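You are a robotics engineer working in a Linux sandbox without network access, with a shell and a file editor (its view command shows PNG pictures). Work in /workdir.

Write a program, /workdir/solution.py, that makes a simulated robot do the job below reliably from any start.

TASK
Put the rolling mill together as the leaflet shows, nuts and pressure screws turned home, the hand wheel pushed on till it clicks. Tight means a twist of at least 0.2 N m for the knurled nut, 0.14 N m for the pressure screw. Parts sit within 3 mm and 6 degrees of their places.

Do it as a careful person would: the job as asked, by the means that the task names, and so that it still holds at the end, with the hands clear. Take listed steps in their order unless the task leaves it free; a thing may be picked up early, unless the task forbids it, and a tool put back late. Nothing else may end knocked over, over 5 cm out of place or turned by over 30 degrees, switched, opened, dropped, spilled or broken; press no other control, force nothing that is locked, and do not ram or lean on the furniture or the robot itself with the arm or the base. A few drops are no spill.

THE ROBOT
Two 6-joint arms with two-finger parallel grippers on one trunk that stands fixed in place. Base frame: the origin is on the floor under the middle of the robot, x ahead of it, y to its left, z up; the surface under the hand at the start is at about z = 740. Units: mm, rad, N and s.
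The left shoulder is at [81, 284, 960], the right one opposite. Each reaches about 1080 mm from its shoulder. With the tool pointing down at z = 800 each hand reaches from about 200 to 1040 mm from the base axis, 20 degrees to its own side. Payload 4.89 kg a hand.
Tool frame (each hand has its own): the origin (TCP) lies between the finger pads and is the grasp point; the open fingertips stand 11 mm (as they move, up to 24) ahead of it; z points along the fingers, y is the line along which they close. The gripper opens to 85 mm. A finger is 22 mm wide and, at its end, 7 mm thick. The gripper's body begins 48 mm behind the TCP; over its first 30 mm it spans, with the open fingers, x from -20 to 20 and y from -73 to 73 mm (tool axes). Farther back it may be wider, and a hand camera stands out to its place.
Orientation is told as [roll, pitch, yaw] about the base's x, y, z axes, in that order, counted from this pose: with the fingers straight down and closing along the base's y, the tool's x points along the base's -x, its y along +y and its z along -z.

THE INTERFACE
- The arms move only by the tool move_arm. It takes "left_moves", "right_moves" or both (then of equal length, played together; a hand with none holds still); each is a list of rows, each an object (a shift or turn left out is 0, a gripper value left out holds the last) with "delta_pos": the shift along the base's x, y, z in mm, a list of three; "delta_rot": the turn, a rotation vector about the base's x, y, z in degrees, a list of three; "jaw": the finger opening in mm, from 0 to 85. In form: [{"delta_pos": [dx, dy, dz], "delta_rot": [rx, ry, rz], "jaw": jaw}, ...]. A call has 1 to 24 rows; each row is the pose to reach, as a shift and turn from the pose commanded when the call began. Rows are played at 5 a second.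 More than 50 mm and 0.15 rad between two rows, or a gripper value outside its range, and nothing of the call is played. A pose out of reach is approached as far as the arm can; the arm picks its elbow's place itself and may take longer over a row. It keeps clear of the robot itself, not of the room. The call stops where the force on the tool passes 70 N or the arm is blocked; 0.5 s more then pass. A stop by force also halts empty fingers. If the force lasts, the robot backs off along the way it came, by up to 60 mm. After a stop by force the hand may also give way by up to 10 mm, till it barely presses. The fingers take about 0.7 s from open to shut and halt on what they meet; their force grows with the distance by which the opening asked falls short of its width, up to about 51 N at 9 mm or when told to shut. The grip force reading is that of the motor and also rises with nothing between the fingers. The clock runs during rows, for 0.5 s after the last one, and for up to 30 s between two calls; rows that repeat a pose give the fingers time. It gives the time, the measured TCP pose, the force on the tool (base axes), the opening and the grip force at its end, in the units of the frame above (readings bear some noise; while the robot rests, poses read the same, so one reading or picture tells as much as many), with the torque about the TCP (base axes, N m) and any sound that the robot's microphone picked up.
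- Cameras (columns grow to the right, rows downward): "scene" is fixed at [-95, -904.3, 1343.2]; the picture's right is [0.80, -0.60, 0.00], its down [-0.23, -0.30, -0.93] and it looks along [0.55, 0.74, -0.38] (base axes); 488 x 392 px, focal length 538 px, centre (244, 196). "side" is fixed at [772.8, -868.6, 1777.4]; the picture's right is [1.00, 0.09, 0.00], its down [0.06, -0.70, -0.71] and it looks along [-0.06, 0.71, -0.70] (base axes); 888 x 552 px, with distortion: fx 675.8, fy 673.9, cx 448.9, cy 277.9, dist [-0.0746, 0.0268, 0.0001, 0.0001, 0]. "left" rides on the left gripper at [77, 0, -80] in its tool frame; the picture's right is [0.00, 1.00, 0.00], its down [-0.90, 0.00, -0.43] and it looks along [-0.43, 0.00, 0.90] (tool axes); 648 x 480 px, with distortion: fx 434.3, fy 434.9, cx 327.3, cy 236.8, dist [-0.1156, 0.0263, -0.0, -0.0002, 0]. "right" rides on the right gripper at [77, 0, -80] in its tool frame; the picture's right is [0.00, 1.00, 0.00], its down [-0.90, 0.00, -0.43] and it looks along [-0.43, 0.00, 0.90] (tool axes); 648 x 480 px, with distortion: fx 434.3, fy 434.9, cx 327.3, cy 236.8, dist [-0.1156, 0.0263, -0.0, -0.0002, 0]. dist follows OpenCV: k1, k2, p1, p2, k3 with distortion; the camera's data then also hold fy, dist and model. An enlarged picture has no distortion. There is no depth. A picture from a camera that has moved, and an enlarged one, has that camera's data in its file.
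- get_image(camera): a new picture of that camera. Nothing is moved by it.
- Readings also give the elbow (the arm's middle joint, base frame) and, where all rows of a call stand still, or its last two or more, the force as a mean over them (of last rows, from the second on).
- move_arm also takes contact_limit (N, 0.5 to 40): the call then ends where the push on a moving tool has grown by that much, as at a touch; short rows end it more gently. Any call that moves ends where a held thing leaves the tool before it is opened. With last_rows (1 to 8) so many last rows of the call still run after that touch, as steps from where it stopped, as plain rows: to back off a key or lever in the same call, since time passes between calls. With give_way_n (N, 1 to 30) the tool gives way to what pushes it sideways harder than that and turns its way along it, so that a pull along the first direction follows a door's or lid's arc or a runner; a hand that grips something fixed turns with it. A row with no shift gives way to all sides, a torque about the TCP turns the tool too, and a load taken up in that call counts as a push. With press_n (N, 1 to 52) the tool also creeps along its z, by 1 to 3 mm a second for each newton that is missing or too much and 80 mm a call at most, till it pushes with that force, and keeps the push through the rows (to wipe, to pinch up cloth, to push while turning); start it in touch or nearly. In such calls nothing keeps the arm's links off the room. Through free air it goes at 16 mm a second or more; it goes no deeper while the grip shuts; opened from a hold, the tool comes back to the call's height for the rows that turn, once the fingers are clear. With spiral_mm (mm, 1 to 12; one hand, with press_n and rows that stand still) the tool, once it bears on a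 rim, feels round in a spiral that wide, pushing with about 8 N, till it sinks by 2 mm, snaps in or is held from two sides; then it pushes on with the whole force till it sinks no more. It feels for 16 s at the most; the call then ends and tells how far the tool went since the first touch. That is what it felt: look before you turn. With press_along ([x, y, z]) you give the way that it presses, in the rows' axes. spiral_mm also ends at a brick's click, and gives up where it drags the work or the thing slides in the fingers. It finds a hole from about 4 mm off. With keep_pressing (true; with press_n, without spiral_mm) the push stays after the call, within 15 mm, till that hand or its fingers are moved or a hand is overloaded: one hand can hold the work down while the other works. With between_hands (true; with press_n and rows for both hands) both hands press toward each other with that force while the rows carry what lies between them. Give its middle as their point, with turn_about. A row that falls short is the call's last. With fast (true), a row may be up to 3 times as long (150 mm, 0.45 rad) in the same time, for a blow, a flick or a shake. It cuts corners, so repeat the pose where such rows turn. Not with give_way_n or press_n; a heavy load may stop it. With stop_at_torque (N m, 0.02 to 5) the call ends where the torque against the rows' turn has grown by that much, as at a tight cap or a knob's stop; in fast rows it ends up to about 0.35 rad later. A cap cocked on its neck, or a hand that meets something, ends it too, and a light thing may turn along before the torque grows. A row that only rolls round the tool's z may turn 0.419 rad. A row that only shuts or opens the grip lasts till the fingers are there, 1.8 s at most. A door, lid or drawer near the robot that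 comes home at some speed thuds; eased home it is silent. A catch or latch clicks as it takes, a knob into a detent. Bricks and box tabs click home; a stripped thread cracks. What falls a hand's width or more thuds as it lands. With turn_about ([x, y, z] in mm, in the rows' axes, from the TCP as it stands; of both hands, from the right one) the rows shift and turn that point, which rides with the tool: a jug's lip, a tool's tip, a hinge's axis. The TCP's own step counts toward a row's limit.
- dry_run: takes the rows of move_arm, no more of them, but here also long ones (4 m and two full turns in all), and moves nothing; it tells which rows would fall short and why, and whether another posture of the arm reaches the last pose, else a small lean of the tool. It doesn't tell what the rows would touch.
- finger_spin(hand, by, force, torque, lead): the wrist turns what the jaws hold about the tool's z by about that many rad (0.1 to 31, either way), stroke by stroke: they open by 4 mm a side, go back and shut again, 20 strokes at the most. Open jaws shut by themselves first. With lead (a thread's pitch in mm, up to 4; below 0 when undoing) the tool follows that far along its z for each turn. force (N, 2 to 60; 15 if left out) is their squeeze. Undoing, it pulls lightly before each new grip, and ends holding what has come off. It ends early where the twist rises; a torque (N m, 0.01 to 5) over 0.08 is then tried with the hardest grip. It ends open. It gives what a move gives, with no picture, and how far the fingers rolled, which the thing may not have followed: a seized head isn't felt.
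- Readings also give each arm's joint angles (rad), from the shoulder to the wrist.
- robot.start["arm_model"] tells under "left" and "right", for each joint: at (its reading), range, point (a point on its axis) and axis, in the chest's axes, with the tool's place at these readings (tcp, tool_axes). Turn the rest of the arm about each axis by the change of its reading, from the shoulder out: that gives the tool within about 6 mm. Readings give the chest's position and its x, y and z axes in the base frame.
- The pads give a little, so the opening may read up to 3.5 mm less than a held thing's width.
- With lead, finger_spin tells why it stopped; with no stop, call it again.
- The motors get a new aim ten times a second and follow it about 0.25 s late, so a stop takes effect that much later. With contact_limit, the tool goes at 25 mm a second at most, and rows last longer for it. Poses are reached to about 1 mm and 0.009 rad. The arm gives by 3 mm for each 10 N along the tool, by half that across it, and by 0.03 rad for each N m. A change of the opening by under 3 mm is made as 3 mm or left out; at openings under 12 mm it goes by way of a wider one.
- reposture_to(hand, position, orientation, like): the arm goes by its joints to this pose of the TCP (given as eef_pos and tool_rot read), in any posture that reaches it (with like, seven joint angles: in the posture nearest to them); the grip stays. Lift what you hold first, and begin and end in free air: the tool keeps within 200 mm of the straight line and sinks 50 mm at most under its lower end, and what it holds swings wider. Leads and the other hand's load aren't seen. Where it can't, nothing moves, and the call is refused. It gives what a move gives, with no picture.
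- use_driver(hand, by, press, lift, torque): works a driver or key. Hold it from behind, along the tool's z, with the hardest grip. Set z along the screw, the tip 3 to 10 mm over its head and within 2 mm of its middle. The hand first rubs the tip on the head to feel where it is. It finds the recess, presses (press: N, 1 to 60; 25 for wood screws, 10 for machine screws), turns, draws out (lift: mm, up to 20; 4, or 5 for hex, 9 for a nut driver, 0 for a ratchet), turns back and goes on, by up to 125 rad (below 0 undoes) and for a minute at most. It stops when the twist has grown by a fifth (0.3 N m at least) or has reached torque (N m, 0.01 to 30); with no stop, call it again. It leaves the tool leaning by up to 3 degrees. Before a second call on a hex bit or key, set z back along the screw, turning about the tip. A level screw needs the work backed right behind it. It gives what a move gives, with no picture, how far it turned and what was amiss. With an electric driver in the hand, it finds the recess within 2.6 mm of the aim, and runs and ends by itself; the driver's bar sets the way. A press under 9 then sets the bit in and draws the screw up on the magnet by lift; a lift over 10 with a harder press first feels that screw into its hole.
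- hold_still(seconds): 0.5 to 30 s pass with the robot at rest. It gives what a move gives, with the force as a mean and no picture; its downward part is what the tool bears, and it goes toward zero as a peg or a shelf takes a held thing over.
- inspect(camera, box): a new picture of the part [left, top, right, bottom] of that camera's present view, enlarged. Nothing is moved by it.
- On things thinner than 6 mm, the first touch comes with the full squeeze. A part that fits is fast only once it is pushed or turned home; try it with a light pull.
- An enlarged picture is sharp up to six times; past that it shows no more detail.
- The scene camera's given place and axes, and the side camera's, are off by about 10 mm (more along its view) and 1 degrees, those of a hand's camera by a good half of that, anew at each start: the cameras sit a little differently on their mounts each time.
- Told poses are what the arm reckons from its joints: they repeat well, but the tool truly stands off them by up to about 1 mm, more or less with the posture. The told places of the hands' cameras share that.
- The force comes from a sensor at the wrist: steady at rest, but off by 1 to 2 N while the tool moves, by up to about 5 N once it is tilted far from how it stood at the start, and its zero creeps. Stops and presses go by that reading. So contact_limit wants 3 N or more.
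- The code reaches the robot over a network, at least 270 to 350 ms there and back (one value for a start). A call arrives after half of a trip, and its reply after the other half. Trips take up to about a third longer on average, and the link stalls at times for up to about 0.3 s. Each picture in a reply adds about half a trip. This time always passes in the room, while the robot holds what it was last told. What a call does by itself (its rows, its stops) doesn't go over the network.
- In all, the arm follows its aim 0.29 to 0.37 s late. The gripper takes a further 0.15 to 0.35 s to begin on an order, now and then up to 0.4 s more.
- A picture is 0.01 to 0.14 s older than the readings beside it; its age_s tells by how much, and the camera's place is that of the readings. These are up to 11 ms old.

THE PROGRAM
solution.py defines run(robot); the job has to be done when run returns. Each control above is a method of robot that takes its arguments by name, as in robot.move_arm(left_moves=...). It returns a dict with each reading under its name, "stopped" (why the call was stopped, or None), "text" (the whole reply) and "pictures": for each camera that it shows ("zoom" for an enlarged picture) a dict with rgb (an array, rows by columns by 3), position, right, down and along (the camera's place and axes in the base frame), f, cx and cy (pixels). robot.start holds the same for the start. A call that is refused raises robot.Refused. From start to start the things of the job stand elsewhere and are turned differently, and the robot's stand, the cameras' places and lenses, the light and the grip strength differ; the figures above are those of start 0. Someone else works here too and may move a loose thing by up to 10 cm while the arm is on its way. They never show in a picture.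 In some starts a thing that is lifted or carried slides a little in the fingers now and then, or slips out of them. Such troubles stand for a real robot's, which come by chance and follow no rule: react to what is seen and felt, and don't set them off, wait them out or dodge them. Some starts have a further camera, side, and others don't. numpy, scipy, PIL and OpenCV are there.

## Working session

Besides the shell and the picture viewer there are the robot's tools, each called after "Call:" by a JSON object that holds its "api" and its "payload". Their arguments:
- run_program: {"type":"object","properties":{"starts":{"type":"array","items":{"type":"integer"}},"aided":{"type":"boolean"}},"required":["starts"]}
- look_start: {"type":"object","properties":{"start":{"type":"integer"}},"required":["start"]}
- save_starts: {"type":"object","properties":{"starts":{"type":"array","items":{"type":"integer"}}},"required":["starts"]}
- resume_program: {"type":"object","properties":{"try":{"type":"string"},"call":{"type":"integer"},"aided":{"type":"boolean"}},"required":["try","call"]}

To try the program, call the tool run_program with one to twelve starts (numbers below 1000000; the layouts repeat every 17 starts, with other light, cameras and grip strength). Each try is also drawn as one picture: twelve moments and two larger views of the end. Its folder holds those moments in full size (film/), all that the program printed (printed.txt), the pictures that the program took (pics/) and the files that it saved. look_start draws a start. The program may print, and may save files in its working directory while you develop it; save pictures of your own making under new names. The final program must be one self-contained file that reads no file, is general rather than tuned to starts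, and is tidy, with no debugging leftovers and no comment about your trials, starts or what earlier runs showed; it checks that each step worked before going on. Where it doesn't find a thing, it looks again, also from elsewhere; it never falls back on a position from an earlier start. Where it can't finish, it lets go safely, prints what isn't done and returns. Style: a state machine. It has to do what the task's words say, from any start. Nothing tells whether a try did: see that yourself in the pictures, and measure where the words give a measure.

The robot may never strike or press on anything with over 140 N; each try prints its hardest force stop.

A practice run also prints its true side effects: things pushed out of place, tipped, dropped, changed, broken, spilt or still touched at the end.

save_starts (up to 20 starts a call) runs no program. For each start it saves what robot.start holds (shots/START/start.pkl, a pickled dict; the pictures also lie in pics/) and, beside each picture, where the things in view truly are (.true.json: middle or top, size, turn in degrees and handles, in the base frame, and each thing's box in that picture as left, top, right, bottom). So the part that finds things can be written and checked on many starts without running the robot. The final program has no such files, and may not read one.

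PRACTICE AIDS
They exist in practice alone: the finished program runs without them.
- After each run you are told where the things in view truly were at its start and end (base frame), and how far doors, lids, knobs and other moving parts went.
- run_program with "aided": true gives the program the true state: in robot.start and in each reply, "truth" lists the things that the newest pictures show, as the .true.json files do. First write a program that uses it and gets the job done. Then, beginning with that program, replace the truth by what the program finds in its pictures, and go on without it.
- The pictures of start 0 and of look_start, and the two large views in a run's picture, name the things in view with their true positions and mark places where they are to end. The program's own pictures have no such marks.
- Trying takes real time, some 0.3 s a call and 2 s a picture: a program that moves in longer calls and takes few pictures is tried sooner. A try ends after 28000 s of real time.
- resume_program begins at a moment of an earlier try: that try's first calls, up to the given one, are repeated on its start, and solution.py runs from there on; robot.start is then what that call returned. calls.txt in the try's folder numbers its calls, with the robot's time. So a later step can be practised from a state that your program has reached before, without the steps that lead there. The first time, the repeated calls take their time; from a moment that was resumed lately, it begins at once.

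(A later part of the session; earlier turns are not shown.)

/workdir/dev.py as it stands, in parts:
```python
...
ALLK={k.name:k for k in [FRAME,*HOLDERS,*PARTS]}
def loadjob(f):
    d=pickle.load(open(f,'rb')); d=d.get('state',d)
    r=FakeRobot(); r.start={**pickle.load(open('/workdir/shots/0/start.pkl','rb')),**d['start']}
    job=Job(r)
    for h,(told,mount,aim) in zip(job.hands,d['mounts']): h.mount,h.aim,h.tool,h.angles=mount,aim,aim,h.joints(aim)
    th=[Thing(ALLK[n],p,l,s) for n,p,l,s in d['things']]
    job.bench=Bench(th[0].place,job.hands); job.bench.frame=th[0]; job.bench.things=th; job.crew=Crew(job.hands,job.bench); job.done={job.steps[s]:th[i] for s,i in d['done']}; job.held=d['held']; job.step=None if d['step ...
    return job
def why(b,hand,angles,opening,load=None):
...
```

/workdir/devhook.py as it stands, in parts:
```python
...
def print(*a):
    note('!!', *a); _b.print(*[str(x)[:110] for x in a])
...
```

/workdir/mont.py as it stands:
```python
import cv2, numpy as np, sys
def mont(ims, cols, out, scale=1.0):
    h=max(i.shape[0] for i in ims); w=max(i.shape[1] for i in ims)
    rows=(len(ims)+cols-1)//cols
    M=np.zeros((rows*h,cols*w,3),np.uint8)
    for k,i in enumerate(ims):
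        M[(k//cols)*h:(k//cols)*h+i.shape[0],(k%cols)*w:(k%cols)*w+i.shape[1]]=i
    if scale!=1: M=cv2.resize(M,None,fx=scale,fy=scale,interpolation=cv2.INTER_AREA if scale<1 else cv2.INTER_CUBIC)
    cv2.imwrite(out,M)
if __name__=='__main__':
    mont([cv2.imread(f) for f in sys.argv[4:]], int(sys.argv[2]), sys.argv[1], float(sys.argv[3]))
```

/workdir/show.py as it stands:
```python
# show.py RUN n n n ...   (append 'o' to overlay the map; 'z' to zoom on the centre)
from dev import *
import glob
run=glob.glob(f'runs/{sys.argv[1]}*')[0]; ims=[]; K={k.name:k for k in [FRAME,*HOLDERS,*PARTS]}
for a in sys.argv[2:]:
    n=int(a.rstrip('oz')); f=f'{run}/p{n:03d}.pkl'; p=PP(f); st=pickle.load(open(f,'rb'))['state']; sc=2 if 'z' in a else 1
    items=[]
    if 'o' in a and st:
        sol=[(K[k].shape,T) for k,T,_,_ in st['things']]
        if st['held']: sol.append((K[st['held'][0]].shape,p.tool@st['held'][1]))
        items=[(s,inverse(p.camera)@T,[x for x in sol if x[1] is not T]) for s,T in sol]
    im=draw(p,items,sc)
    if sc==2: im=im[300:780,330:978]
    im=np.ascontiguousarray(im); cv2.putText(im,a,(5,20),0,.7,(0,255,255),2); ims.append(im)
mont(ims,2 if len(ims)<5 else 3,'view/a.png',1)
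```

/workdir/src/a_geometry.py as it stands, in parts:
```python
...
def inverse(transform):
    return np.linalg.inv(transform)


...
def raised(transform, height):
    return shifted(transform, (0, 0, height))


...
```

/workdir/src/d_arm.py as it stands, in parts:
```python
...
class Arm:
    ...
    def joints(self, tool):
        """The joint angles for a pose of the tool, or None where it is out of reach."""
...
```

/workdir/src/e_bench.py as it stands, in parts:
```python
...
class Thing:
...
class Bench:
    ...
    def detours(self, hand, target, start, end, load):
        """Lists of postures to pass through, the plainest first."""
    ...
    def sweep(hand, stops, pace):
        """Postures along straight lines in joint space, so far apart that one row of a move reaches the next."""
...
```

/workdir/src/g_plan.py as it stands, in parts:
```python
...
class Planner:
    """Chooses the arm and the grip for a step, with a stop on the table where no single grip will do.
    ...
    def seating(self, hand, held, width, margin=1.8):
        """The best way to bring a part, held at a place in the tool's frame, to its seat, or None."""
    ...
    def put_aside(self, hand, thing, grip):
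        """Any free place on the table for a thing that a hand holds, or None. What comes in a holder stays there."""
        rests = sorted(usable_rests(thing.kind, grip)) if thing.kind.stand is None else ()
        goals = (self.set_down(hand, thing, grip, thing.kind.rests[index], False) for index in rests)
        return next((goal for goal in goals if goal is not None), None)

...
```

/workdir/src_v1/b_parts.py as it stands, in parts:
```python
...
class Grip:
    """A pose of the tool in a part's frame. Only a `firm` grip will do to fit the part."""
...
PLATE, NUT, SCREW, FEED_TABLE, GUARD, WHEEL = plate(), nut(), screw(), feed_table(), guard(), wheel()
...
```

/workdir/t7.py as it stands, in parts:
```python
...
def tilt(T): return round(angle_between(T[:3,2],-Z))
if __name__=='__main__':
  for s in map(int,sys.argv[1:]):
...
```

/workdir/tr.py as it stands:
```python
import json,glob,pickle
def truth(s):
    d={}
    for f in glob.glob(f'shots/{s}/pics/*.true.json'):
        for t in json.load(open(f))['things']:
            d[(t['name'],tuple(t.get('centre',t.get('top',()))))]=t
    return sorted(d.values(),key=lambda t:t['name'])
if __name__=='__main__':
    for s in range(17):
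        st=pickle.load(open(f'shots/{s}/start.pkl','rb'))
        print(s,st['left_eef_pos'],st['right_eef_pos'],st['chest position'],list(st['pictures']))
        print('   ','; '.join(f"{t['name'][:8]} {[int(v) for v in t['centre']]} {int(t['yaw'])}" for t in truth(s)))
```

Call:
{"api": "run_program", "payload": {"starts": [17,18,21,26]}}

```text
start 17: the program ran to its end; ended at 2104 s after 496 calls; force stops 0; side effects: none; picture: runs/020_start17/film.png
truly, at the start (base frame, mm): saddle bearing middle [531.0, 238.0, 750.0], turned -106.0 degrees; saddle bearing middle [516.0, 298.0, 750.0], turned -116.0 degrees; double bearing middle [611.0, 347.0, 760.0], turned -81.0 degrees; double bearing middle [897.0, 327.0, 760.0], turned 12.0 degrees; arch bearing middle [838.0, 159.0, 756.0], turned -93.0 degrees; arch bearing middle [704.0, 203.0, 756.0], turned -90.0 degrees; long roller middle [707.0, -240.0, 768.0], turned 0.0 degrees; short roller middle [793.0, -224.0, 768.0], turned -180.0 degrees; bridge plate middle [685.0, 421.0, 746.0], turned -18.0 degrees; bridge plate middle [516.0, 395.0, 746.0], turned 164.0 degrees; feed table middle [506.0, 141.0, 756.0], turned -46.0 degrees; feed table middle [548.0, -20.0, 756.0], turned 142.0 degrees; gear guard middle [841.0, 441.0, 799.0], turned 134.0 degrees; knurled nut middle [477.0, -107.0, 747.0], turned -65.0 degrees; knurled nut middle [871.0, -28.0, 747.0], turned -56.0 degrees; knurled nut middle [617.0, 289.0, 747.0], turned 4.0 degrees
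truly, at the end (base frame, mm): saddle bearing middle [700.0, -3.0, 792.0], turned -90.0 degrees; saddle bearing middle [700.0, 102.0, 792.0], turned -90.0 degrees; double bearing middle [700.0, 102.0, 822.0], turned -90.0 degrees; double bearing middle [700.0, -3.0, 822.0], turned 90.0 degrees; arch bearing middle [700.0, 102.0, 859.0], turned -90.0 degrees; arch bearing middle [700.0, -3.0, 859.0], turned 90.0 degrees; long roller middle [700.0, 45.0, 802.0], turned 0.0 degrees; short roller middle [700.0, 60.0, 843.0], turned 180.0 degrees; bridge plate middle [699.0, 102.0, 883.0], turned -90.0 degrees; bridge plate middle [701.0, -3.0, 883.0], turned 90.0 degrees; feed table middle [762.0, 50.0, 812.0], turned -90.0 degrees; feed table middle [638.0, 50.0, 812.0], turned 91.0 degrees; gear guard middle [554.0, -99.0, 799.0], turned -60.0 degrees; knurled nut middle [735.0, -2.0, 896.0], turned -25.0 degrees; knurled nut middle [665.0, -2.0, 896.0], turned -92.0 degrees; knurled nut middle [735.0, 102.0, 896.0], turned -10.0 degrees
Setback: the right arm has no clear way
Setback: the right arm has no clear way
Setback: the right arm has no clear way
Setback: the right arm has no clear way
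Setback: the gear guard was stopped before its seat
Setback: the gear guard was stopped before its seat
Setback: the gear guard was stopped before its seat
Setback: the gear guard was stopped before its seat
Setback: the gear guard was stopped before its seat
Setback: the gear guard was stopped before its seat
Setback: the gear guard was stopped before its seat
Setback: the gear guard was stopped before its seat
Setback: the gear guard was stopped before its seat
Not done: gear guard, hand wheel

start 18: the program ran to its end; ended at 234 s after 112 calls; force stops 0; side effects: none; picture: runs/020_start18/film.png
truly, at the start (base frame, mm): saddle bearing middle [679.0, 258.0, 750.0], turned -82.0 degrees; saddle bearing middle [759.0, 402.0, 750.0], turned -95.0 degrees; double bearing middle [692.0, 35.0, 760.0], turned -12.0 degrees; double bearing middle [736.0, 473.0, 760.0], turned -53.0 degrees; arch bearing middle [750.0, 305.0, 756.0], turned -91.0 degrees; arch bearing middle [848.0, 333.0, 756.0], turned -55.0 degrees; long roller middle [857.0, -189.0, 768.0], turned 0.0 degrees; short roller middle [943.0, -174.0, 768.0], turned -180.0 degrees; bridge plate middle [699.0, 137.0, 746.0], turned -9.0 degrees; bridge plate middle [681.0, 567.0, 746.0], turned -7.0 degrees; feed table middle [755.0, -70.0, 756.0], turned -66.0 degrees; feed table middle [738.0, -156.0, 756.0], turned -75.0 degrees; gear guard middle [896.0, 453.0, 799.0], turned 118.0 degrees; knurled nut middle [982.0, 6.0, 747.0], turned -54.0 degrees; knurled nut middle [822.0, -20.0, 747.0], turned 131.0 degrees; knurled nut middle [844.0, 246.0, 747.0], turned -153.0 degrees
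truly, at the end (base frame, mm): saddle bearing middle [850.0, 152.0, 792.0], turned -90.0 degrees; saddle bearing middle [829.0, 401.0, 750.0], turned -94.0 degrees; double bearing middle [692.0, 35.0, 760.0], turned -12.0 degrees; double bearing middle [736.0, 473.0, 760.0], turned -53.0 degrees; arch bearing middle [750.0, 305.0, 756.0], turned -91.0 degrees; arch bearing middle [848.0, 333.0, 756.0], turned -55.0 degrees; long roller middle [857.0, -189.0, 768.0], turned 0.0 degrees; short roller middle [943.0, -174.0, 768.0], turned -180.0 degrees; bridge plate middle [699.0, 137.0, 746.0], turned -9.0 degrees; bridge plate middle [681.0, 567.0, 746.0], turned -7.0 degrees; feed table middle [755.0, -70.0, 756.0], turned -66.0 degrees; feed table middle [738.0, -156.0, 756.0], turned -75.0 degrees; gear guard middle [896.0, 453.0, 799.0], turned 118.0 degrees; knurled nut middle [982.0, 6.0, 747.0], turned -54.0 degrees; knurled nut middle [822.0, -20.0, 747.0], turned 131.0 degrees; knurled nut middle [844.0, 246.0, 747.0], turned -153.0 degrees
Setback: the fingers missed the saddle bearing
Setback: the left arm has no clear way
Setback: the left arm has no clear way
Setback: the left arm has no clear way
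Setback: the left arm has no clear way
Setback: the left arm has no clear way
Setback: the left arm has no clear way
Not done: saddle bearing, long roller, double bearing, double bearing, short roller, arch bearing, arch bearin

start 21: the program ran to its end; ended at 356 s after 158 calls; force stops 0; side effects: none; picture: runs/020_start21/film.png
truly, at the start (base frame, mm): saddle bearing middle [681.0, 319.0, 750.0], turned -63.0 degrees; saddle bearing middle [551.0, 261.0, 750.0], turned -60.0 degrees; double bearing middle [850.0, 413.0, 760.0], turned 20.0 degrees; double bearing middle [550.0, 430.0, 760.0], turned 93.0 degrees; arch bearing middle [679.0, 204.0, 756.0], turned -111.0 degrees; arch bearing middle [775.0, 312.0, 756.0], turned -80.0 degrees; long roller middle [757.0, -239.0, 768.0], turned 0.0 degrees; short roller middle [843.0, -224.0, 768.0], turned -180.0 degrees; bridge plate middle [733.0, 424.0, 746.0], turned 57.0 degrees; bridge plate middle [575.0, 523.0, 746.0], turned -67.0 degrees; feed table middle [679.0, -215.0, 756.0], turned -93.0 degrees; feed table middle [596.0, 28.0, 756.0], turned -30.0 degrees; gear guard middle [599.0, 101.0, 799.0], turned 94.0 degrees; knurled nut middle [883.0, 82.0, 747.0], turned 90.0 degrees; knurled nut middle [913.0, -131.0, 747.0], turned -151.0 degrees; knurled nut middle [863.0, 182.0, 747.0], turned -7.0 degrees
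truly, at the end (base frame, mm): saddle bearing middle [750.0, 102.0, 792.0], turned -90.0 degrees; saddle bearing middle [750.0, -2.0, 792.0], turned -90.0 degrees; double bearing middle [750.0, 102.0, 822.0], turned 90.0 degrees; double bearing middle [550.0, 431.0, 760.0], turned 93.0 degrees; arch bearing middle [679.0, 204.0, 756.0], turned -111.0 degrees; arch bearing middle [775.0, 312.0, 756.0], turned -80.0 degrees; long roller middle [750.0, 45.0, 802.0], turned 0.0 degrees; short roller middle [843.0, -224.0, 768.0], turned -180.0 degrees; bridge plate middle [733.0, 424.0, 746.0], turned 57.0 degrees; bridge plate middle [575.0, 523.0, 746.0], turned -67.0 degrees; feed table middle [679.0, -215.0, 756.0], turned -93.0 degrees; feed table middle [596.0, 28.0, 756.0], turned -30.0 degrees; gear guard middle [599.0, 101.0, 799.0], turned 94.0 degrees; knurled nut middle [883.0, 82.0, 747.0], turned 90.0 degrees; knurled nut middle [913.0, -131.0, 747.0], turned -151.0 degrees; knurled nut middle [863.0, 182.0, 747.0], turned -7.0 degrees
Setback: the left arm has no clear way
Setback: the left arm has no clear way
Setback: the left arm has no clear way
Setback: the left arm has no clear way
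Setback: the left arm has no clear way
Setback: the left arm has no clear way
Not done: double bearing, short roller, arch bearing, arch bearing, bridge plate, bridge plate, knurled nut, k

start 26: the program ran to its end; ended at 367 s after 168 calls; force stops 0; side effects: none; picture: runs/020_start26/film.png
truly, at the start (base frame, mm): saddle bearing middle [655.0, 223.0, 750.0], turned -124.0 degrees; saddle bearing middle [677.0, 363.0, 750.0], turned -93.0 degrees; double bearing middle [998.0, 101.0, 760.0], turned 22.0 degrees; double bearing middle [639.0, 579.0, 760.0], turned -20.0 degrees; arch bearing middle [869.0, 246.0, 756.0], turned -90.0 degrees; arch bearing middle [757.0, 385.0, 756.0], turned -91.0 degrees; long roller middle [857.0, -189.0, 768.0], turned 0.0 degrees; short roller middle [943.0, -174.0, 768.0], turned -180.0 degrees; bridge plate middle [953.0, 493.0, 746.0], turned 84.0 degrees; bridge plate middle [804.0, 553.0, 746.0], turned 121.0 degrees; feed table middle [733.0, 147.0, 756.0], turned 85.0 degrees; feed table middle [733.0, -113.0, 756.0], turned -116.0 degrees; gear guard middle [669.0, 476.0, 799.0], turned -39.0 degrees; knurled nut middle [823.0, 349.0, 747.0], turned 39.0 degrees; knurled nut middle [875.0, 316.0, 747.0], turned 109.0 degrees; knurled nut middle [719.0, 257.0, 747.0], turned -18.0 degrees
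truly, at the end (base frame, mm): saddle bearing middle [850.0, 48.0, 792.0], turned -90.0 degrees; saddle bearing middle [850.0, 152.0, 792.0], turned -90.0 degrees; double bearing middle [850.0, 152.0, 822.0], turned -90.0 degrees; double bearing middle [641.0, 581.0, 760.0], turned -48.0 degrees; arch bearing middle [869.0, 246.0, 756.0], turned -90.0 degrees; arch bearing middle [757.0, 385.0, 756.0], turned -91.0 degrees; long roller middle [851.0, 96.0, 802.0], turned 0.0 degrees; short roller middle [943.0, -174.0, 768.0], turned -180.0 degrees; bridge plate middle [953.0, 493.0, 746.0], turned 84.0 degrees; bridge plate middle [804.0, 553.0, 746.0], turned 121.0 degrees; feed table middle [733.0, 147.0, 756.0], turned 85.0 degrees; feed table middle [733.0, -113.0, 756.0], turned -116.0 degrees; gear guard middle [669.0, 476.0, 799.0], turned -39.0 degrees; knurled nut middle [823.0, 349.0, 747.0], turned 39.0 degrees; knurled nut middle [875.0, 316.0, 747.0], turned 109.0 degrees; knurled nut middle [719.0, 257.0, 747.0], turned -18.0 degrees
Setback: the left arm has no clear way
Setback: the left arm has no clear way
Setback: the left arm has no clear way
Setback: the left arm has no clear way
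Setback: the left arm has no clear way
Setback: the left arm has no clear way
Not done: double bearing, short roller, arch bearing, arch bearing, bridge plate, bridge plate, knurled nut, k
```

```bash
cd /workdir; for s in 18 21 26; do echo "--- $s"; grep -n -m1 -B22 -A10 "no clear way" runs/020_start$s/log.txt | grep -v "\[p" | cut -c1-150; done
```

```text
--- 18
88-  #59 t=133 move l18 contact=7.0 -> [850.2 151.4 821.9] F[ 0.1 -0.1 -2.2] w30.0 g44.8 
89-short 11.91
90-== release step 0 saddle bearing cpu 20
91-  #60 t=135 move l1 [38] -> [850.2 151.4 822. ] F[0.  0.5 0. ] w38.4 g0.0 
92-  #61 t=137 move l6  -> [850.3 151.4 952.4] F[0.1 0.2 0. ] w38.4 g0.0 
93-== verify step 0 saddle bearing cpu 20
94-  #62 t=141 move l15 [85] -> [849.5 192.2 914.8] F[ 0.4 -1.  -0.4] w85.1 g0.1 
96-seat 0.76 0.2
97-== choose step 1 saddle bearing cpu 20
98-plan left saddle bearing [829.42 401.95 749.03] tilt 30.03 skew 0 w 30 goal [660.88 -58.54 761.51]
99-== approach step 1 saddle bearing cpu 20
100-  #64 t=146 move l17 [44] -> [788.9 404.1 819.9] F[-0.1  0.6  0.6] w44.0 g0.1 
102-seen 0.73 [ 0.04  0.03  0.05 -0.02 -0.12 -0.03]
103-== grasp step 1 saddle bearing cpu 21
104-  #66 t=150 move l6 contact=5.0 -> [818.8 402.1 768.3] F[0.7 0.2 0.7] w44.0 g0.0 
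105-  #67 t=152 move l1 [0] -> [818.6 402.3 768.2] F[1.3 0.6 0.6] w30.0 g45.1 
107-held 0.73 [ 0.34  0.42  0.43 -0.   -0.13  0.1 ] [ 0.05  0.01 -0.08 -0.03 -0.24 -0.03]
108-  #69 t=154 move l3  -> [818.7 402.4 808.3] F[ 1.   0.3 -1.6] w30.0 g45.4 
109-== put_down step 1 saddle bearing cpu 21
110:!! Setback: the left arm has no clear way
111-== recover step 1 saddle bearing cpu 21
112-== put_back step 1 saddle bearing cpu 21
113-== put_down step 1 saddle bearing cpu 21
114-!! Setback: the left arm has no clear way
115-== recover step 1 saddle bearing cpu 21
116-== put_back step 1 saddle bearing cpu 21
117-== put_down step 1 saddle bearing cpu 21
118-  #70 t=155 move l1  -> [818.8 402.4 808. ] F[ 1.2  0.6 -1.6] w30.0 g45.3 
120-hold 0.78 [-0.18  0.01  0.14  0.05  0.03 -0.05]
--- 21
180-  #105 t=241 move l17 contact=7.0 -> [749.9 101.6 849.2] F[0.3 0.1 1.4] w30.0 g58.7 
181-short -0.11
182-== release step 3 double bearing cpu 23
183-  #106 t=244 move l1 [38] -> [749.8 101.7 849.2] F[0.6 0.3 1. ] w37.6 g0.0 
184-  #107 t=246 move l5  -> [749.3 102.1 957.8] F[0.2 0.4 0.4] w37.6 g0.0 
185-== verify step 3 double bearing cpu 23
186-  #108 t=249 move l11 [85] -> [739.6 141.2 944.5] F[ 0.  -0.3  1.1] w85.1 g0.2 
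188-seat 0.79 0.41
189-== choose step 4 double bearing cpu 23
190-plan left double bearing [550.75 430.08 760.23] tilt 60.12 skew 0 w 45 goal [571.38 169.38 780.57]
191-== approach step 4 double bearing cpu 24
192-  #110 t=255 move l14 [59] -> [553.5 357.5 797.3] F[ 2.6 -2.2  0.7] w59.1 g0.0 
194-seen 0.83 [ 0.05 -0.18 -0.15  0.01 -0.04  0.01]
195-== grasp step 4 double bearing cpu 24
196-  #112 t=258 move l6 contact=5.0 -> [551.  409.2 767.6] F[ 2.4 -2.6  0.6] w59.1 g0.3 
197-  #113 t=261 move l1 [0] -> [551.  409.1 767.7] F[ 2.6 -1.6  0.8] w45.2 g58.0 
199-held 0.78 [-0.05  0.08 -0.33 -0.11 -0.04 -0.11] [-0.14  0.04  0.07 -0.05 -0.14 -0.04]
200-  #115 t=263 move l3  -> [551.7 409.3 807.3] F[ 2.1 -1.9 -3. ] w45.2 g57.8 
201-== put_down step 4 double bearing cpu 24
202:!! Setback: the left arm has no clear way
203-== recover step 4 double bearing cpu 24
204-== put_back step 4 double bearing cpu 24
205-== put_down step 4 double bearing cpu 24
206-!! Setback: the left arm has no clear way
207-== recover step 4 double bearing cpu 24
208-== put_back step 4 double bearing cpu 24
209-== put_down step 4 double bearing cpu 24
210-  #116 t=264 move l1  -> [551.8 409.2 807.3] F[ 2.3 -2.1 -2.9] w45.2 g58.1 
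212-hold 0.82 [ 0.07 -0.15 -0.06  0.15  0.01  0.18]
--- 26
193-short -0.38
194-== release step 3 double bearing cpu 22
195-  #114 t=267 move l1 [38] -> [851.5 151.3 849.1] F[-0.3  0.6  0. ] w37.6 g0.0 
196-  #115 t=269 move l5  -> [850.6 151.7 957.3] F[-0.6  0.1 -1. ] w37.6 g0.0 
197-== verify step 3 double bearing cpu 22
198-  #116 t=272 move l11 [85] -> [839.8 190.6 944.2] F[-1.3 -0.1 -1.1] w85.1 g0.1 
200-seat 0.74 0.71
201-== choose step 4 double bearing cpu 22
202-plan left double bearing [638.71 579.02 760.17] tilt 60.02 skew -28 w 30 goal [670.69  69.44 780.39]
203-== approach step 4 double bearing cpu 24
204-  #118 t=282 move l24 [67] -> [628.3 515.  906.1] F[-0.4  3.2 -0.3] w67.2 g0.1 
205-  #119 t=284 move l4 [67] -> [589.3 533.3 799.7] F[-0.3  4.1  0.2] w67.2 g0.1 
207-seen 0.73 [-0.3  -0.29 -0.22  0.08 -0.03 -0.2 ]
208-== grasp step 4 double bearing cpu 25
209-  #121 t=288 move l6 contact=5.0 -> [627.5 568.2 768.9] F[-0.1  3.6 -0.2] w67.2 g0.0 
210-  #122 t=291 move l1 [0] -> [627.6 568.  769.4] F[-0.6  3.   0.2] w30.1 g51.5 
212-held 0.8 [ 1.96  1.68 -0.23 -0.13  0.08 -0.32] [-0.2   0.05  0.06 -0.06 -0.18 -0.07]
213-  #124 t=293 move l3  -> [627.3 568.4 809. ] F[-0.4  4.3 -4.1] w30.1 g51.7 
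214-== put_down step 4 double bearing cpu 25
215:!! Setback: the left arm has no clear way
216-== recover step 4 double bearing cpu 25
217-== put_back step 4 double bearing cpu 25
218-== put_down step 4 double bearing cpu 25
219-!! Setback: the left arm has no clear way
220-== recover step 4 double bearing cpu 25
221-== put_back step 4 double bearing cpu 25
222-== put_down step 4 double bearing cpu 25
223-  #125 t=294 move l1  -> [627.4 568.3 809. ] F[-0.5  4.3 -4. ] w30.1 g52.0 
225-hold 0.82 [-0.15  0.05  0.14 -0.04 -0.06 -0.1 ]
```

```bash
cd /workdir && export OMP_NUM_THREADS=1 OPENBLAS_NUM_THREADS=1 && grep -n -m1 -B14 -A3 "no clear way" runs/020_start17/log.txt | cut -c1-150; grep -n -m1 -B22 -A14 "stopped before" runs/020_start17/log.txt | cut -c1-170; for s in 18 21 26; do grep -m1 -A12 "no clear way" runs/020_start$s/log.txt | grep "\[p"; done
```

```text
353-plan right bridge plate [514.82 395.32 745.27] tilt 5.0 skew 0 w 24 goal None
354-== approach step 9 bridge plate cpu 28
355-  #188 t=428 move l13  -> [ 330.8  399.6 1150.2] F[0.3 1.2 1.2] w85.2 g0.1 
356-  #189 t=433 move r24 [38] -> [ 709.5   96.  1049.5] F[0.6 0.2 0.3] w37.7 g0.0 
357-  #190 t=436 move r11 [38] -> [513.7 388.5 828.3] F[0.7 0.1 0.6] w37.7 g0.1 
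358-  [p065 right]
359-seen 0.91 [-0.24  0.64 -0.26  0.03 -0.   -0.14]
360-== grasp step 9 bridge plate cpu 28
361-  #192 t=440 move r7 contact=5.0 -> [515.1 394.  768. ] F[0.6 0.1 0.5] w37.7 g0.0 
362-  #193 t=442 move r1 [0] -> [515.  393.9 768. ] F[-0.3 -0.2  0.3] w24.0 g42.6 
363-  [p066 right]
364-held 0.83 [-0.24  0.16 -0.16  0.13 -0.04  0.05] [-0.14 -0.03  0.16  0.09 -0.21 -0.01]
365-  #195 t=444 move r3  -> [514.7 393.7 807.6] F[ 0.  -0.1 -2. ] w24.0 g42.9 
366-== carry step 9 bridge plate cpu 28
367:!! Setback: the right arm has no clear way
368-== recover step 9 bridge plate cpu 29
369-== put_back step 9 bridge plate cpu 29
370-== put_down step 9 bridge plate cpu 29
809-plan left gear guard [552.46 260.23 798.57] tilt 0.0 skew 0 w 55.6 goal None
810-== approach step 18 gear guard cpu 47
811-  #405 t=1889 move l2 [70] -> [551.1 260.5 914. ] F[-0.3 -0.2  0.8] w70.1 g0.0 
812-  [p125 left]
813-seen 0.75 [-0.97 -0.57 -0.3   0.18  0.05 -0.03]
814-== grasp step 18 gear guard cpu 47
815-  #407 t=1893 move l7 contact=5.0 -> [550.7 260.  853.4] F[-0.3  0.   0.7] w70.1 g0.0 
816-  #408 t=1895 move l1 [0] -> [550.8 260.  853.6] F[-0.3 -0.3  0.3] w55.9 g42.6 
817-  [p126 left]
818-held 0.82 [ 0.15  0.25 -0.51 -0.02  0.01  0.27] [ 0.02 -0.01  0.07  0.01  0.04  0.1 ]
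819-  #410 t=1897 move l3  -> [550.2 259.4 894. ] F[ 0.1 -0.9 -0.6] w55.9 g42.2 
820-== carry step 18 gear guard cpu 47
821-  #411 t=1902 move l19  -> [ 699.7  138.  1053.1] F[-1.1 -0.3 -1.1] w55.9 g42.3 
822-== align step 18 gear guard cpu 48
823-  [p127 left]
824-hold 0.8 [ 0.66 -0.12  0.2   0.07  0.56  0.32]
825-error [ 0.22 -1.49  0.86 -0.63 -0.16  0.33]
826-  #413 t=1904 move l1 contact=5.0 -> [ 700.1  137.9 1054.3] F[-0.9 -0.4 -0.2] w55.9 g42.4 
827-  [p128 left]
828-hold 0.8 [ 0.15 -0.06 -0.05  0.02  0.06 -0.01]
829-error [-0.12  0.14 -0.39  0.03 -0.01  0.25]
830-  #415 t=1909 move l18 contact=5.0 -> [700.  138.6 975.7] F[-1.3 -0.5  1.6] w55.9 g42.2 STOP stopped in row 10 (left hand): the force on the tool changed by as much a
831:!! Setback: the gear guard was stopped before its seat
832-== recover step 18 gear guard cpu 48
833-== withdraw step 18 gear guard cpu 48
834-  #416 t=1912 move l8  -> [ 699.6  138.5 1053.9] F[ 0.  -0.2 -0.3] w55.9 g42.4 
835-== carry step 18 gear guard cpu 48
836-  #417 t=1913 move l1  -> [ 699.6  138.5 1053.9] F[ 0.1 -0.7 -0.2] w55.9 g42.8 
837-== align step 18 gear guard cpu 48
838-  [p129 left]
839-hold 0.82 [ 0.2  -0.05 -0.1   0.01  0.07 -0.07]
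840-error [ 0.05 -0.42  0.14  0.03 -0.02 -0.22]
841-  #419 t=1918 move l17 contact=5.0 -> [699.9 137.9 964.8] F[-0.7 -0.8  0.8] w55.9 g42.3 STOP stopped in row 10 (left hand): the force on the tool changed by as much a
842-!! Setback: the gear guard was stopped before its seat
843-== recover step 18 gear guard cpu 48
844-== withdraw step 18 gear guard cpu 48
845-  #420 t=1921 move l9  -> [ 699.3  138.  1054.1] F[-0.8 -0.2 -0.3] w55.9 g41.9 
  [p028 left]
  [p043 left]
  [p044 left]
```

```bash
cd /workdir && export OMP_NUM_THREADS=1 OPENBLAS_NUM_THREADS=1 && grep -E "^(plan|!!|seen|seat|lacking|calib|frame)" runs/020_start17/log.txt | cut -c1-130 | awk '/^plan/{printf "\n"} {printf "%s | ", $0}' | sed 's/seen \([0-9.]*\) \[[^]]*\]/seen \1/g; s/ skew 0//; s/goal None//' | head -40; python3 show.py 020_start17 123 124 126o 127o
```

```text
frame [699.56  41.2  744.73] 0.3 0.74 | calibrated right [698.43  50.26 739.17] 0.06 0.72 0.89 | calibrated left [699.18  50.3  739.57] 0.03 0.68 0.82 | lacking [] [[891.0, 441.0, 750.0], [818.0, 240.0, 750.0], [708.0, 212.0, 750.0], [931.0, 344.0, 750.0], [850.0, 433.0, 750.0], [87 | 
plan left saddle bearing [514.81 298.08 749.55] tilt 0.06 w 30  | seen 0.76 | seat 0.73 0.1 | 
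plan left saddle bearing [530.07 239.03 749.51] tilt 0.02 w 30  | seen 0.76 | seat 0.74 0.72 | 
plan right long roller [ 706.3  -238.12  766.6 ] tilt 0.11 w 40  | seen 0.63 | seat 0.68 0.72 | 
plan left double bearing [609.74 347.79 759.71] tilt 0.05 w 30  | seen 0.74 | seat 0.74 0.52 | 
plan left double bearing [896.62 327.73 759.88] tilt 0.09 w 30  | seen 0.7 | seat 0.66 0.52 | 
plan right short roller [ 792.92 -223.12  766.44] tilt 0.12 w 40  | seen 0.63 | seat 0.59 0.98 | 
plan left arch bearing [837.44 159.76 755.57] tilt 0.06 w 30  | seen 0.8 | seat 0.82 0.26 | 
plan left arch bearing [703.04 203.44 755.55] tilt 29.99 w 30  | seen 0.99 | seat 0.8 0.19 | 
plan left bridge plate [683.83 421.91 745.45] tilt 0.01 w 24  | seen 0.93 | seat 0.82 -0.85 | 
plan right bridge plate [514.82 395.32 745.27] tilt 5.0 w 24  | seen 0.91 | !! Setback: the right arm has no clear way | !! Setback: the right arm has no clear way | 
plan right bridge plate [514.6  395.96 744.79] tilt 5.25 w 24  | seen 0.91 | !! Setback: the right arm has no clear way | !! Setback: the right arm has no clear way | 
plan right bridge plate [514.29 396.69 744.58] tilt 10.37 w 24  | seen 0.94 | seat 0.8 0.61 | 
plan left knurled nut [616.68 289.56 747.11] tilt 0.04 w 24.8  | seen 0.72 | seat 0.72 1.35 | 
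plan left knurled nut [ 475.41 -106.32  747.03] tilt 0.01 w 24.8  | seen 0.69 | seat 0.74 1.81 | 
plan left knurled nut [ 616.23 -119.74  747.01] tilt 0.02 w 24.8  | seen 0.71 | seat 0.65 1.57 | 
plan right knurled nut [871.01 -26.39 747.04] tilt 0.02 w 24.8  | seen 0.69 | seat 0.75 1.61 | 
plan left pressure screw [804.24 326.62 765.25] tilt 0.03 w 34  | seen 0.55 | seat 0.68 -1.65 | 
plan left pressure screw [804.35 254.58 765.18] tilt 0.03 w 34  | seen 0.67 | seat 0.67 0.64 | seat 0.71 -0.74 | 
plan left feed table [504.61 141.43 755.7 ] tilt 0.04 w 56  | seen 0.8 | seat 0.78 -0.93 | 
plan left feed table [547.65 -19.34 755.69] tilt 0.02 w 56  | seen 0.77 | seat 0.72 1.73 | 
plan left gear guard [839.91 441.75 798.57] tilt 9.98 w 55.6 goal [552.46 260.23 739.57] | seen 0.7 | 
plan left gear guard [552.46 260.23 798.57] tilt 0.0 w 55.6  | seen 0.75 | !! Setback: the gear guard was stopped before its seat | !! Setback: the gear guard was stopped before its seat | !! Setback: the gear guard was stopped before its seat | 
plan right gear guard [552.46 260.23 798.57] tilt 0.0 w 55.6  | seen 0.76 | !! Setback: the gear guard was stopped before its seat | !! Setback: the gear guard was stopped before its seat | !! Setback: the gear guard was stopped before its seat | 
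plan right gear guard [550.32 260.51 797.65] tilt 0.23 w 55.6  | seen 0.43 | !! Setback: the gear guard was stopped before its seat | !! Setback: the gear guard was stopped before its seat | !! Setback: the gear guard was stopped before its seat | 
plan left gear guard [552.65 -99.77 798.57] tilt 10.0 w 55.6  | seen 0.8 | !! Not done: gear guard, hand wheel | 
```

View /workdir/view/a.png

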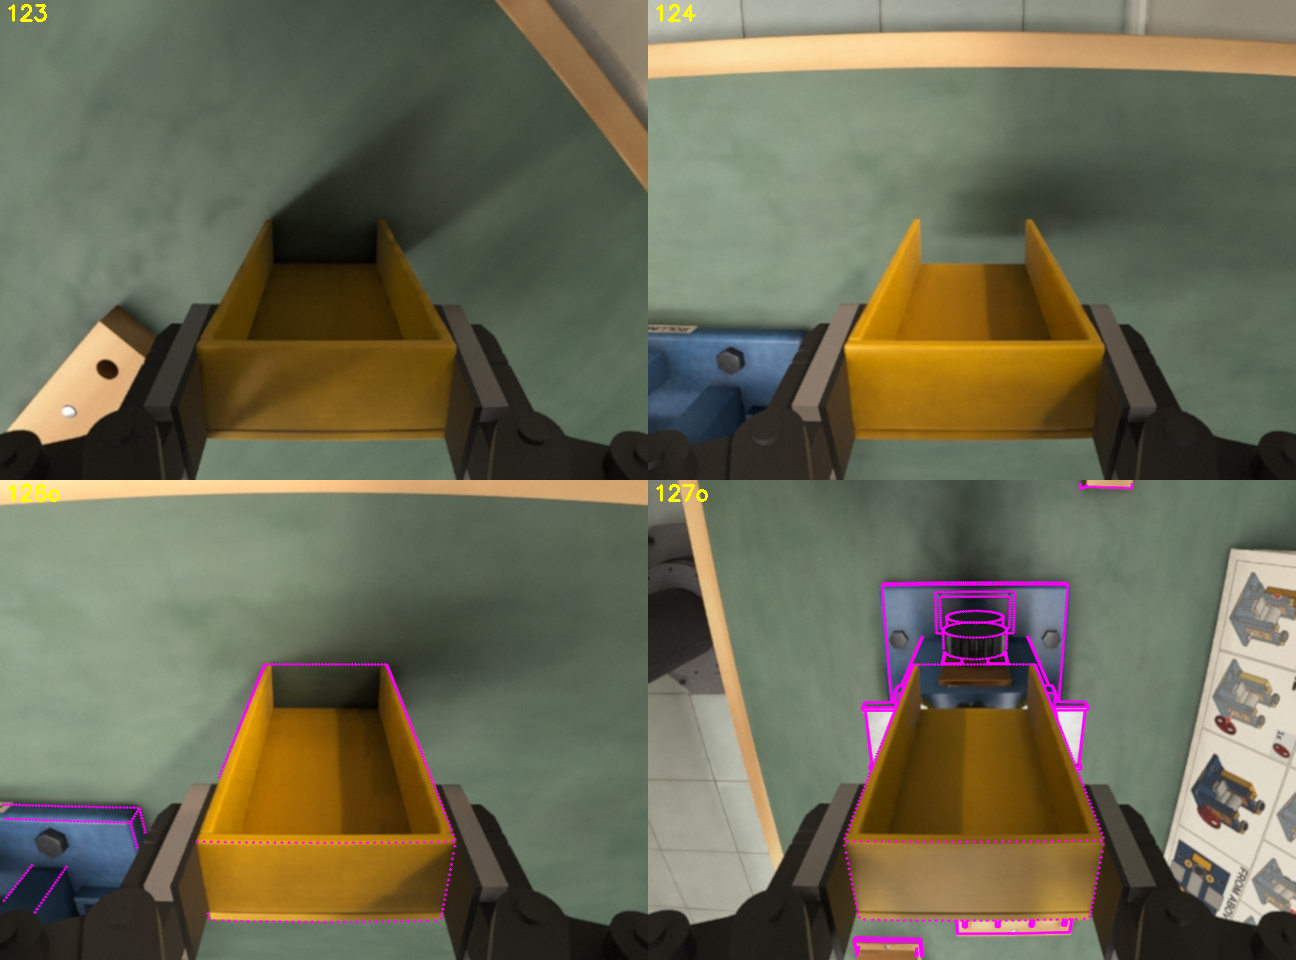

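```bash
cd /workdir && export OMP_NUM_THREADS=1 OPENBLAS_NUM_THREADS=1 && cat > t9.py <<'EOF'
from dev import *
from types import SimpleNamespace as NS
def setup(run,n,side):
    job=loadjob(f'runs/{run}/p{n:03d}.pkl'); h=job.hands[side]; k=ALLK[job.held[0]]; return job,h,k,NS(shape=k.shape,place=job.held[1])
def explain(b,h,target,op,load):
    end=h.joints(target); print(' start',h.angles,why(b,h,h.angles,op,load),'end',end,None if end is None else why(b,h,end,op,load))
    if end is None: return
    for stops in itertools.islice(b.detours(h,target,h.angles,end,load),6):
        if any(a is None for a in stops): print('  none',[a is None for a in stops]); continue
        print('  ',' '.join(f'{w[0]}{w[1]:.0f}' if (w:=why(b,h,a,op,load))[1]<18 else '.' for a in b.sweep(h,stops,1.0)))
if __name__=='__main__':
  for run,n in (('020_start18',28),('020_start21',43),('020_start26',44)):
    job,h,k,load=setup(run,n,0); b=job.bench
    grip=min((Grip(t@g.tool,g.width,0,0),np.abs(t@g.tool-inverse(load.place)).sum(),g)[::-1][1:]+(g,) if 0 else (np.abs((t@g.tool-inverse(load.place))*[20,20,20,1]).sum(),i) for i,g in enumerate(k.grips) for t in k.twins)[1]
    g=k.grips[grip]; P_=Planner(b,job.step); th=Thing(k,h.tool@load.place)
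    twin=min(k.twins,key=lambda t:np.abs((t@g.tool-inverse(load.place))*[20,20,20,1]).sum()); print(run,'twin',twin[:3,:3].diagonal())
    goal=P_.put_aside(h,th,g); print(goal[:3,3]); explain(b,h,raised(goal@inverse(load.place),40),g.width,load); explain(b,h,raised(goal@g.tool,40),g.width,NS(shape=k.shape,place=inverse(g.tool)))
EOF
python3 t9.py
```

```text
020_start18 twin [-1. -1.  1.]
[660.88 -58.54 761.51]
 start [-0.2   0.75  1.71  2.96  1.43 -0.25] ('load-arch bearing', np.float64(26.7)) end None None
 start [-0.2   0.75  1.71  2.96  1.43 -0.25] ('load-arch bearing', np.float64(26.7)) end [ 0.77  1.1   0.95  1.64  2.57 -1.1 ] ('arm-room', 30.0)
   . . . . . . . . . . . . load-frame16 hand-frame5 hand-frame4 hand-frame12 . . . . . . . . . . . . . .
   . load-gear guard18 load-gear guard18 . . . . . . . . . . . load-frame16 load-frame12 load-frame6 load-frame14 . . . . . . . . . . . . . . . .
   . load-gear guard16 load-gear guard17 . . . . . . . . . . . . . . . . . . . . . . . . . . . . . . . . .
   . load-gear guard14 load-gear guard13 . . . . . . . . . . . . . . . . . . . . . . . . . . . . . . . . . . . . .
   . load-gear guard17 load-gear guard17 . . . . . . . . . . . . . . . . . . . . . . . . . . . . . . . . . .
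   . load-gear guard14 load-gear guard13 . . . . . . . . . . . . . . . . . . . . . . . . . . . . . . . . . . . . . . . . . . . .
020_start21 twin [ 1. -1. -1.]
[571.38 169.38 780.57]
 start [ 0.17  0.62  2.01  2.28  2.58 -1.15] ('arm-room', 30.0) end None None
 start [ 0.17  0.62  2.01  2.28  2.58 -1.15] ('arm-room', 30.0) end [-0.07  0.8   1.46  1.34  0.97  0.41] ('hand-arch bearing', np.float64(22.2))
   . . . . . . . . . . . . . . . . . . . . . . . . . . . . . . .
   . . . . . . . . . . . . . . . . . . . . . . . . . . . . . . . . . . .
   . . . . . . . . . . . . . . . . . . . . . . . . . . . . . . . . . . . . .
   . . . . . . . . . . . . . . . . . . . . . . . . . . . . . . . . . . . . . . . . .
   . . . . . . . . . . . . . . . . . . . . . . . . . . . . . . . . . . . . . . . . . . . . . . . .
   . . . . . . . . . . . . . . . . . . . . . . . . . . . . . . . . . . . . . . . . . . . .
020_start26 twin [ 1. -1. -1.]
[670.69  69.44 780.39]
 start [-0.35  0.86  2.25  4.11  1.9  -2.94] ('hand-gear guard', np.float64(19.6)) end None None
 start [-0.35  0.86  2.25  4.11  1.9  -2.94] ('hand-gear guard', np.float64(19.6)) end [ 0.6   1.16  0.75  1.13  2.37 -0.63] ('arm-room', 30.0)
   . . . arm-room-0 arm-room2 arm-room10 hand-gear guard2 hand-gear guard-4 hand-gear guard-3 hand-gear guard4 load-arch bearing12 load-arch bearing0 load-arch bearing-4 load-arch bearing8 . arm-frame8 hand-frame-2 hand-frame-10 hand-frame-3 hand-frame15 hand-frame15 . . . . . .
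   hand-gear guard18 . arm-room11 arm-room-5 arm-room-3 arm-room2 arm-room10 . load-gear guard15 . . . . . . . . hand-frame9 hand-frame10 . . . . . . . . . .
   hand-gear guard17 . arm-room6 arm-room-7 arm-room-6 arm-room-3 arm-room2 arm-room10 . . . . . . . . . . . . . . . . . . . . . . .
   hand-gear guard16 arm-room17 arm-room12 arm-room-10 arm-room-10 arm-room-9 arm-room-6 arm-room1 arm-room11 . . . . . . . . . . . . . . . . . . . . . . . . . .
   hand-gear guard16 arm-room17 arm-room9 arm-room-11 arm-room-10 arm-room-9 arm-room-6 arm-room8 . . . . . . . . . . . . . . . . . . . . . . . . . . . . . . . . . . . . . . .
   hand-gear guard17 . arm-room12 arm-room-7 arm-room-6 arm-room-3 arm-room6 . . . . . . . . . . . . . . . . . . . . . . . . . . . . . . . . . . .
```

```bash
cd /workdir && export OMP_NUM_THREADS=1 OPENBLAS_NUM_THREADS=1 && cat > t10.py <<'EOF'
from t9 import *
import time
job=loadjob('runs/020_start17/p066.pkl'); b=job.bench; h=job.hands[1]
th=[t for t in b.things if t.kind is PLATE and t.loose][0]; b.things.remove(th); load=NS(shape=PLATE.shape,place=inverse(h.tool)@th.place)
h.tool=h.aim=raised(h.tool,40); h.angles=h.joints(h.tool)
se=Planner(b,job.step).seating(h,load.place,24,.7); explain(b,h,raised(se.tool,35),24,load)
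for a in (0,30,60,90,120,150,200): print(a,why(b,h,h.joints(raised(h.tool,a)),24,load))
EOF
python3 t10.py
```

```text
 start [ 0.91  1.32  0.32  1.72  1.54 -0.39] ('arm-room', 30.0) end [0.41 0.66 1.23 1.97 1.6  0.41] ('load-frame', np.float64(10.7))
   . . . . . . . . . . . . hand-frame16 load-frame8 load-frame9 . load-frame12 load-frame11
   . . . . other0 . . . . . . . . . . . . . load-frame11
   . . . other16 other-4 other-19 other10 . . . . . . . . . . . . . load-frame11
   . . . . other1 other-14 other-26 other-33 other-2 . . . . . . . . . . . . . . . load-frame11
   . . . . . . . . . . . . . . . . . . . . . . . load-frame11
   . . . . other1 other-15 other-26 other-33 other-8 . . . . . . . . . . . . . . . . . . . . . . . . . load-frame11
0 ('arm-room', 30.0)
30 ('arm-room', 30.0)Traceback (most recent call last):
  File "/workdir/t10.py", line 7, in <module>
    for a in (0,30,60,90,120,150,200): print(a,why(b,h,h.joints(raised(h.tool,a)),24,load))
                                               ~~~^^^^^^^^^^^^^^^^^^^^^^^^^^^^^^^^^^^^^^^^
  File "/workdir/dev.py", line 78, in why
    tool=hand.chain(angles)[0]; c,r=(q[:-2] for q in hand.bulk(tuple(angles))); hs=hand_shape(round(opening))
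         ~~~~~~~~~~^^^^^^^^
  File "/workdir/src/d_arm.py", line 68, in chain
    swing, lift, elbow, nod, lean, roll = angles * (-self.sign, 1, 1, 1, 1, -self.sign)
                                          ~~~~~~~^~~~~~~~~~~~~~~~~~~~~~~~~~~~~~~~~~~~~~
TypeError: can't multiply sequence by non-int of type 'NoneType'
```

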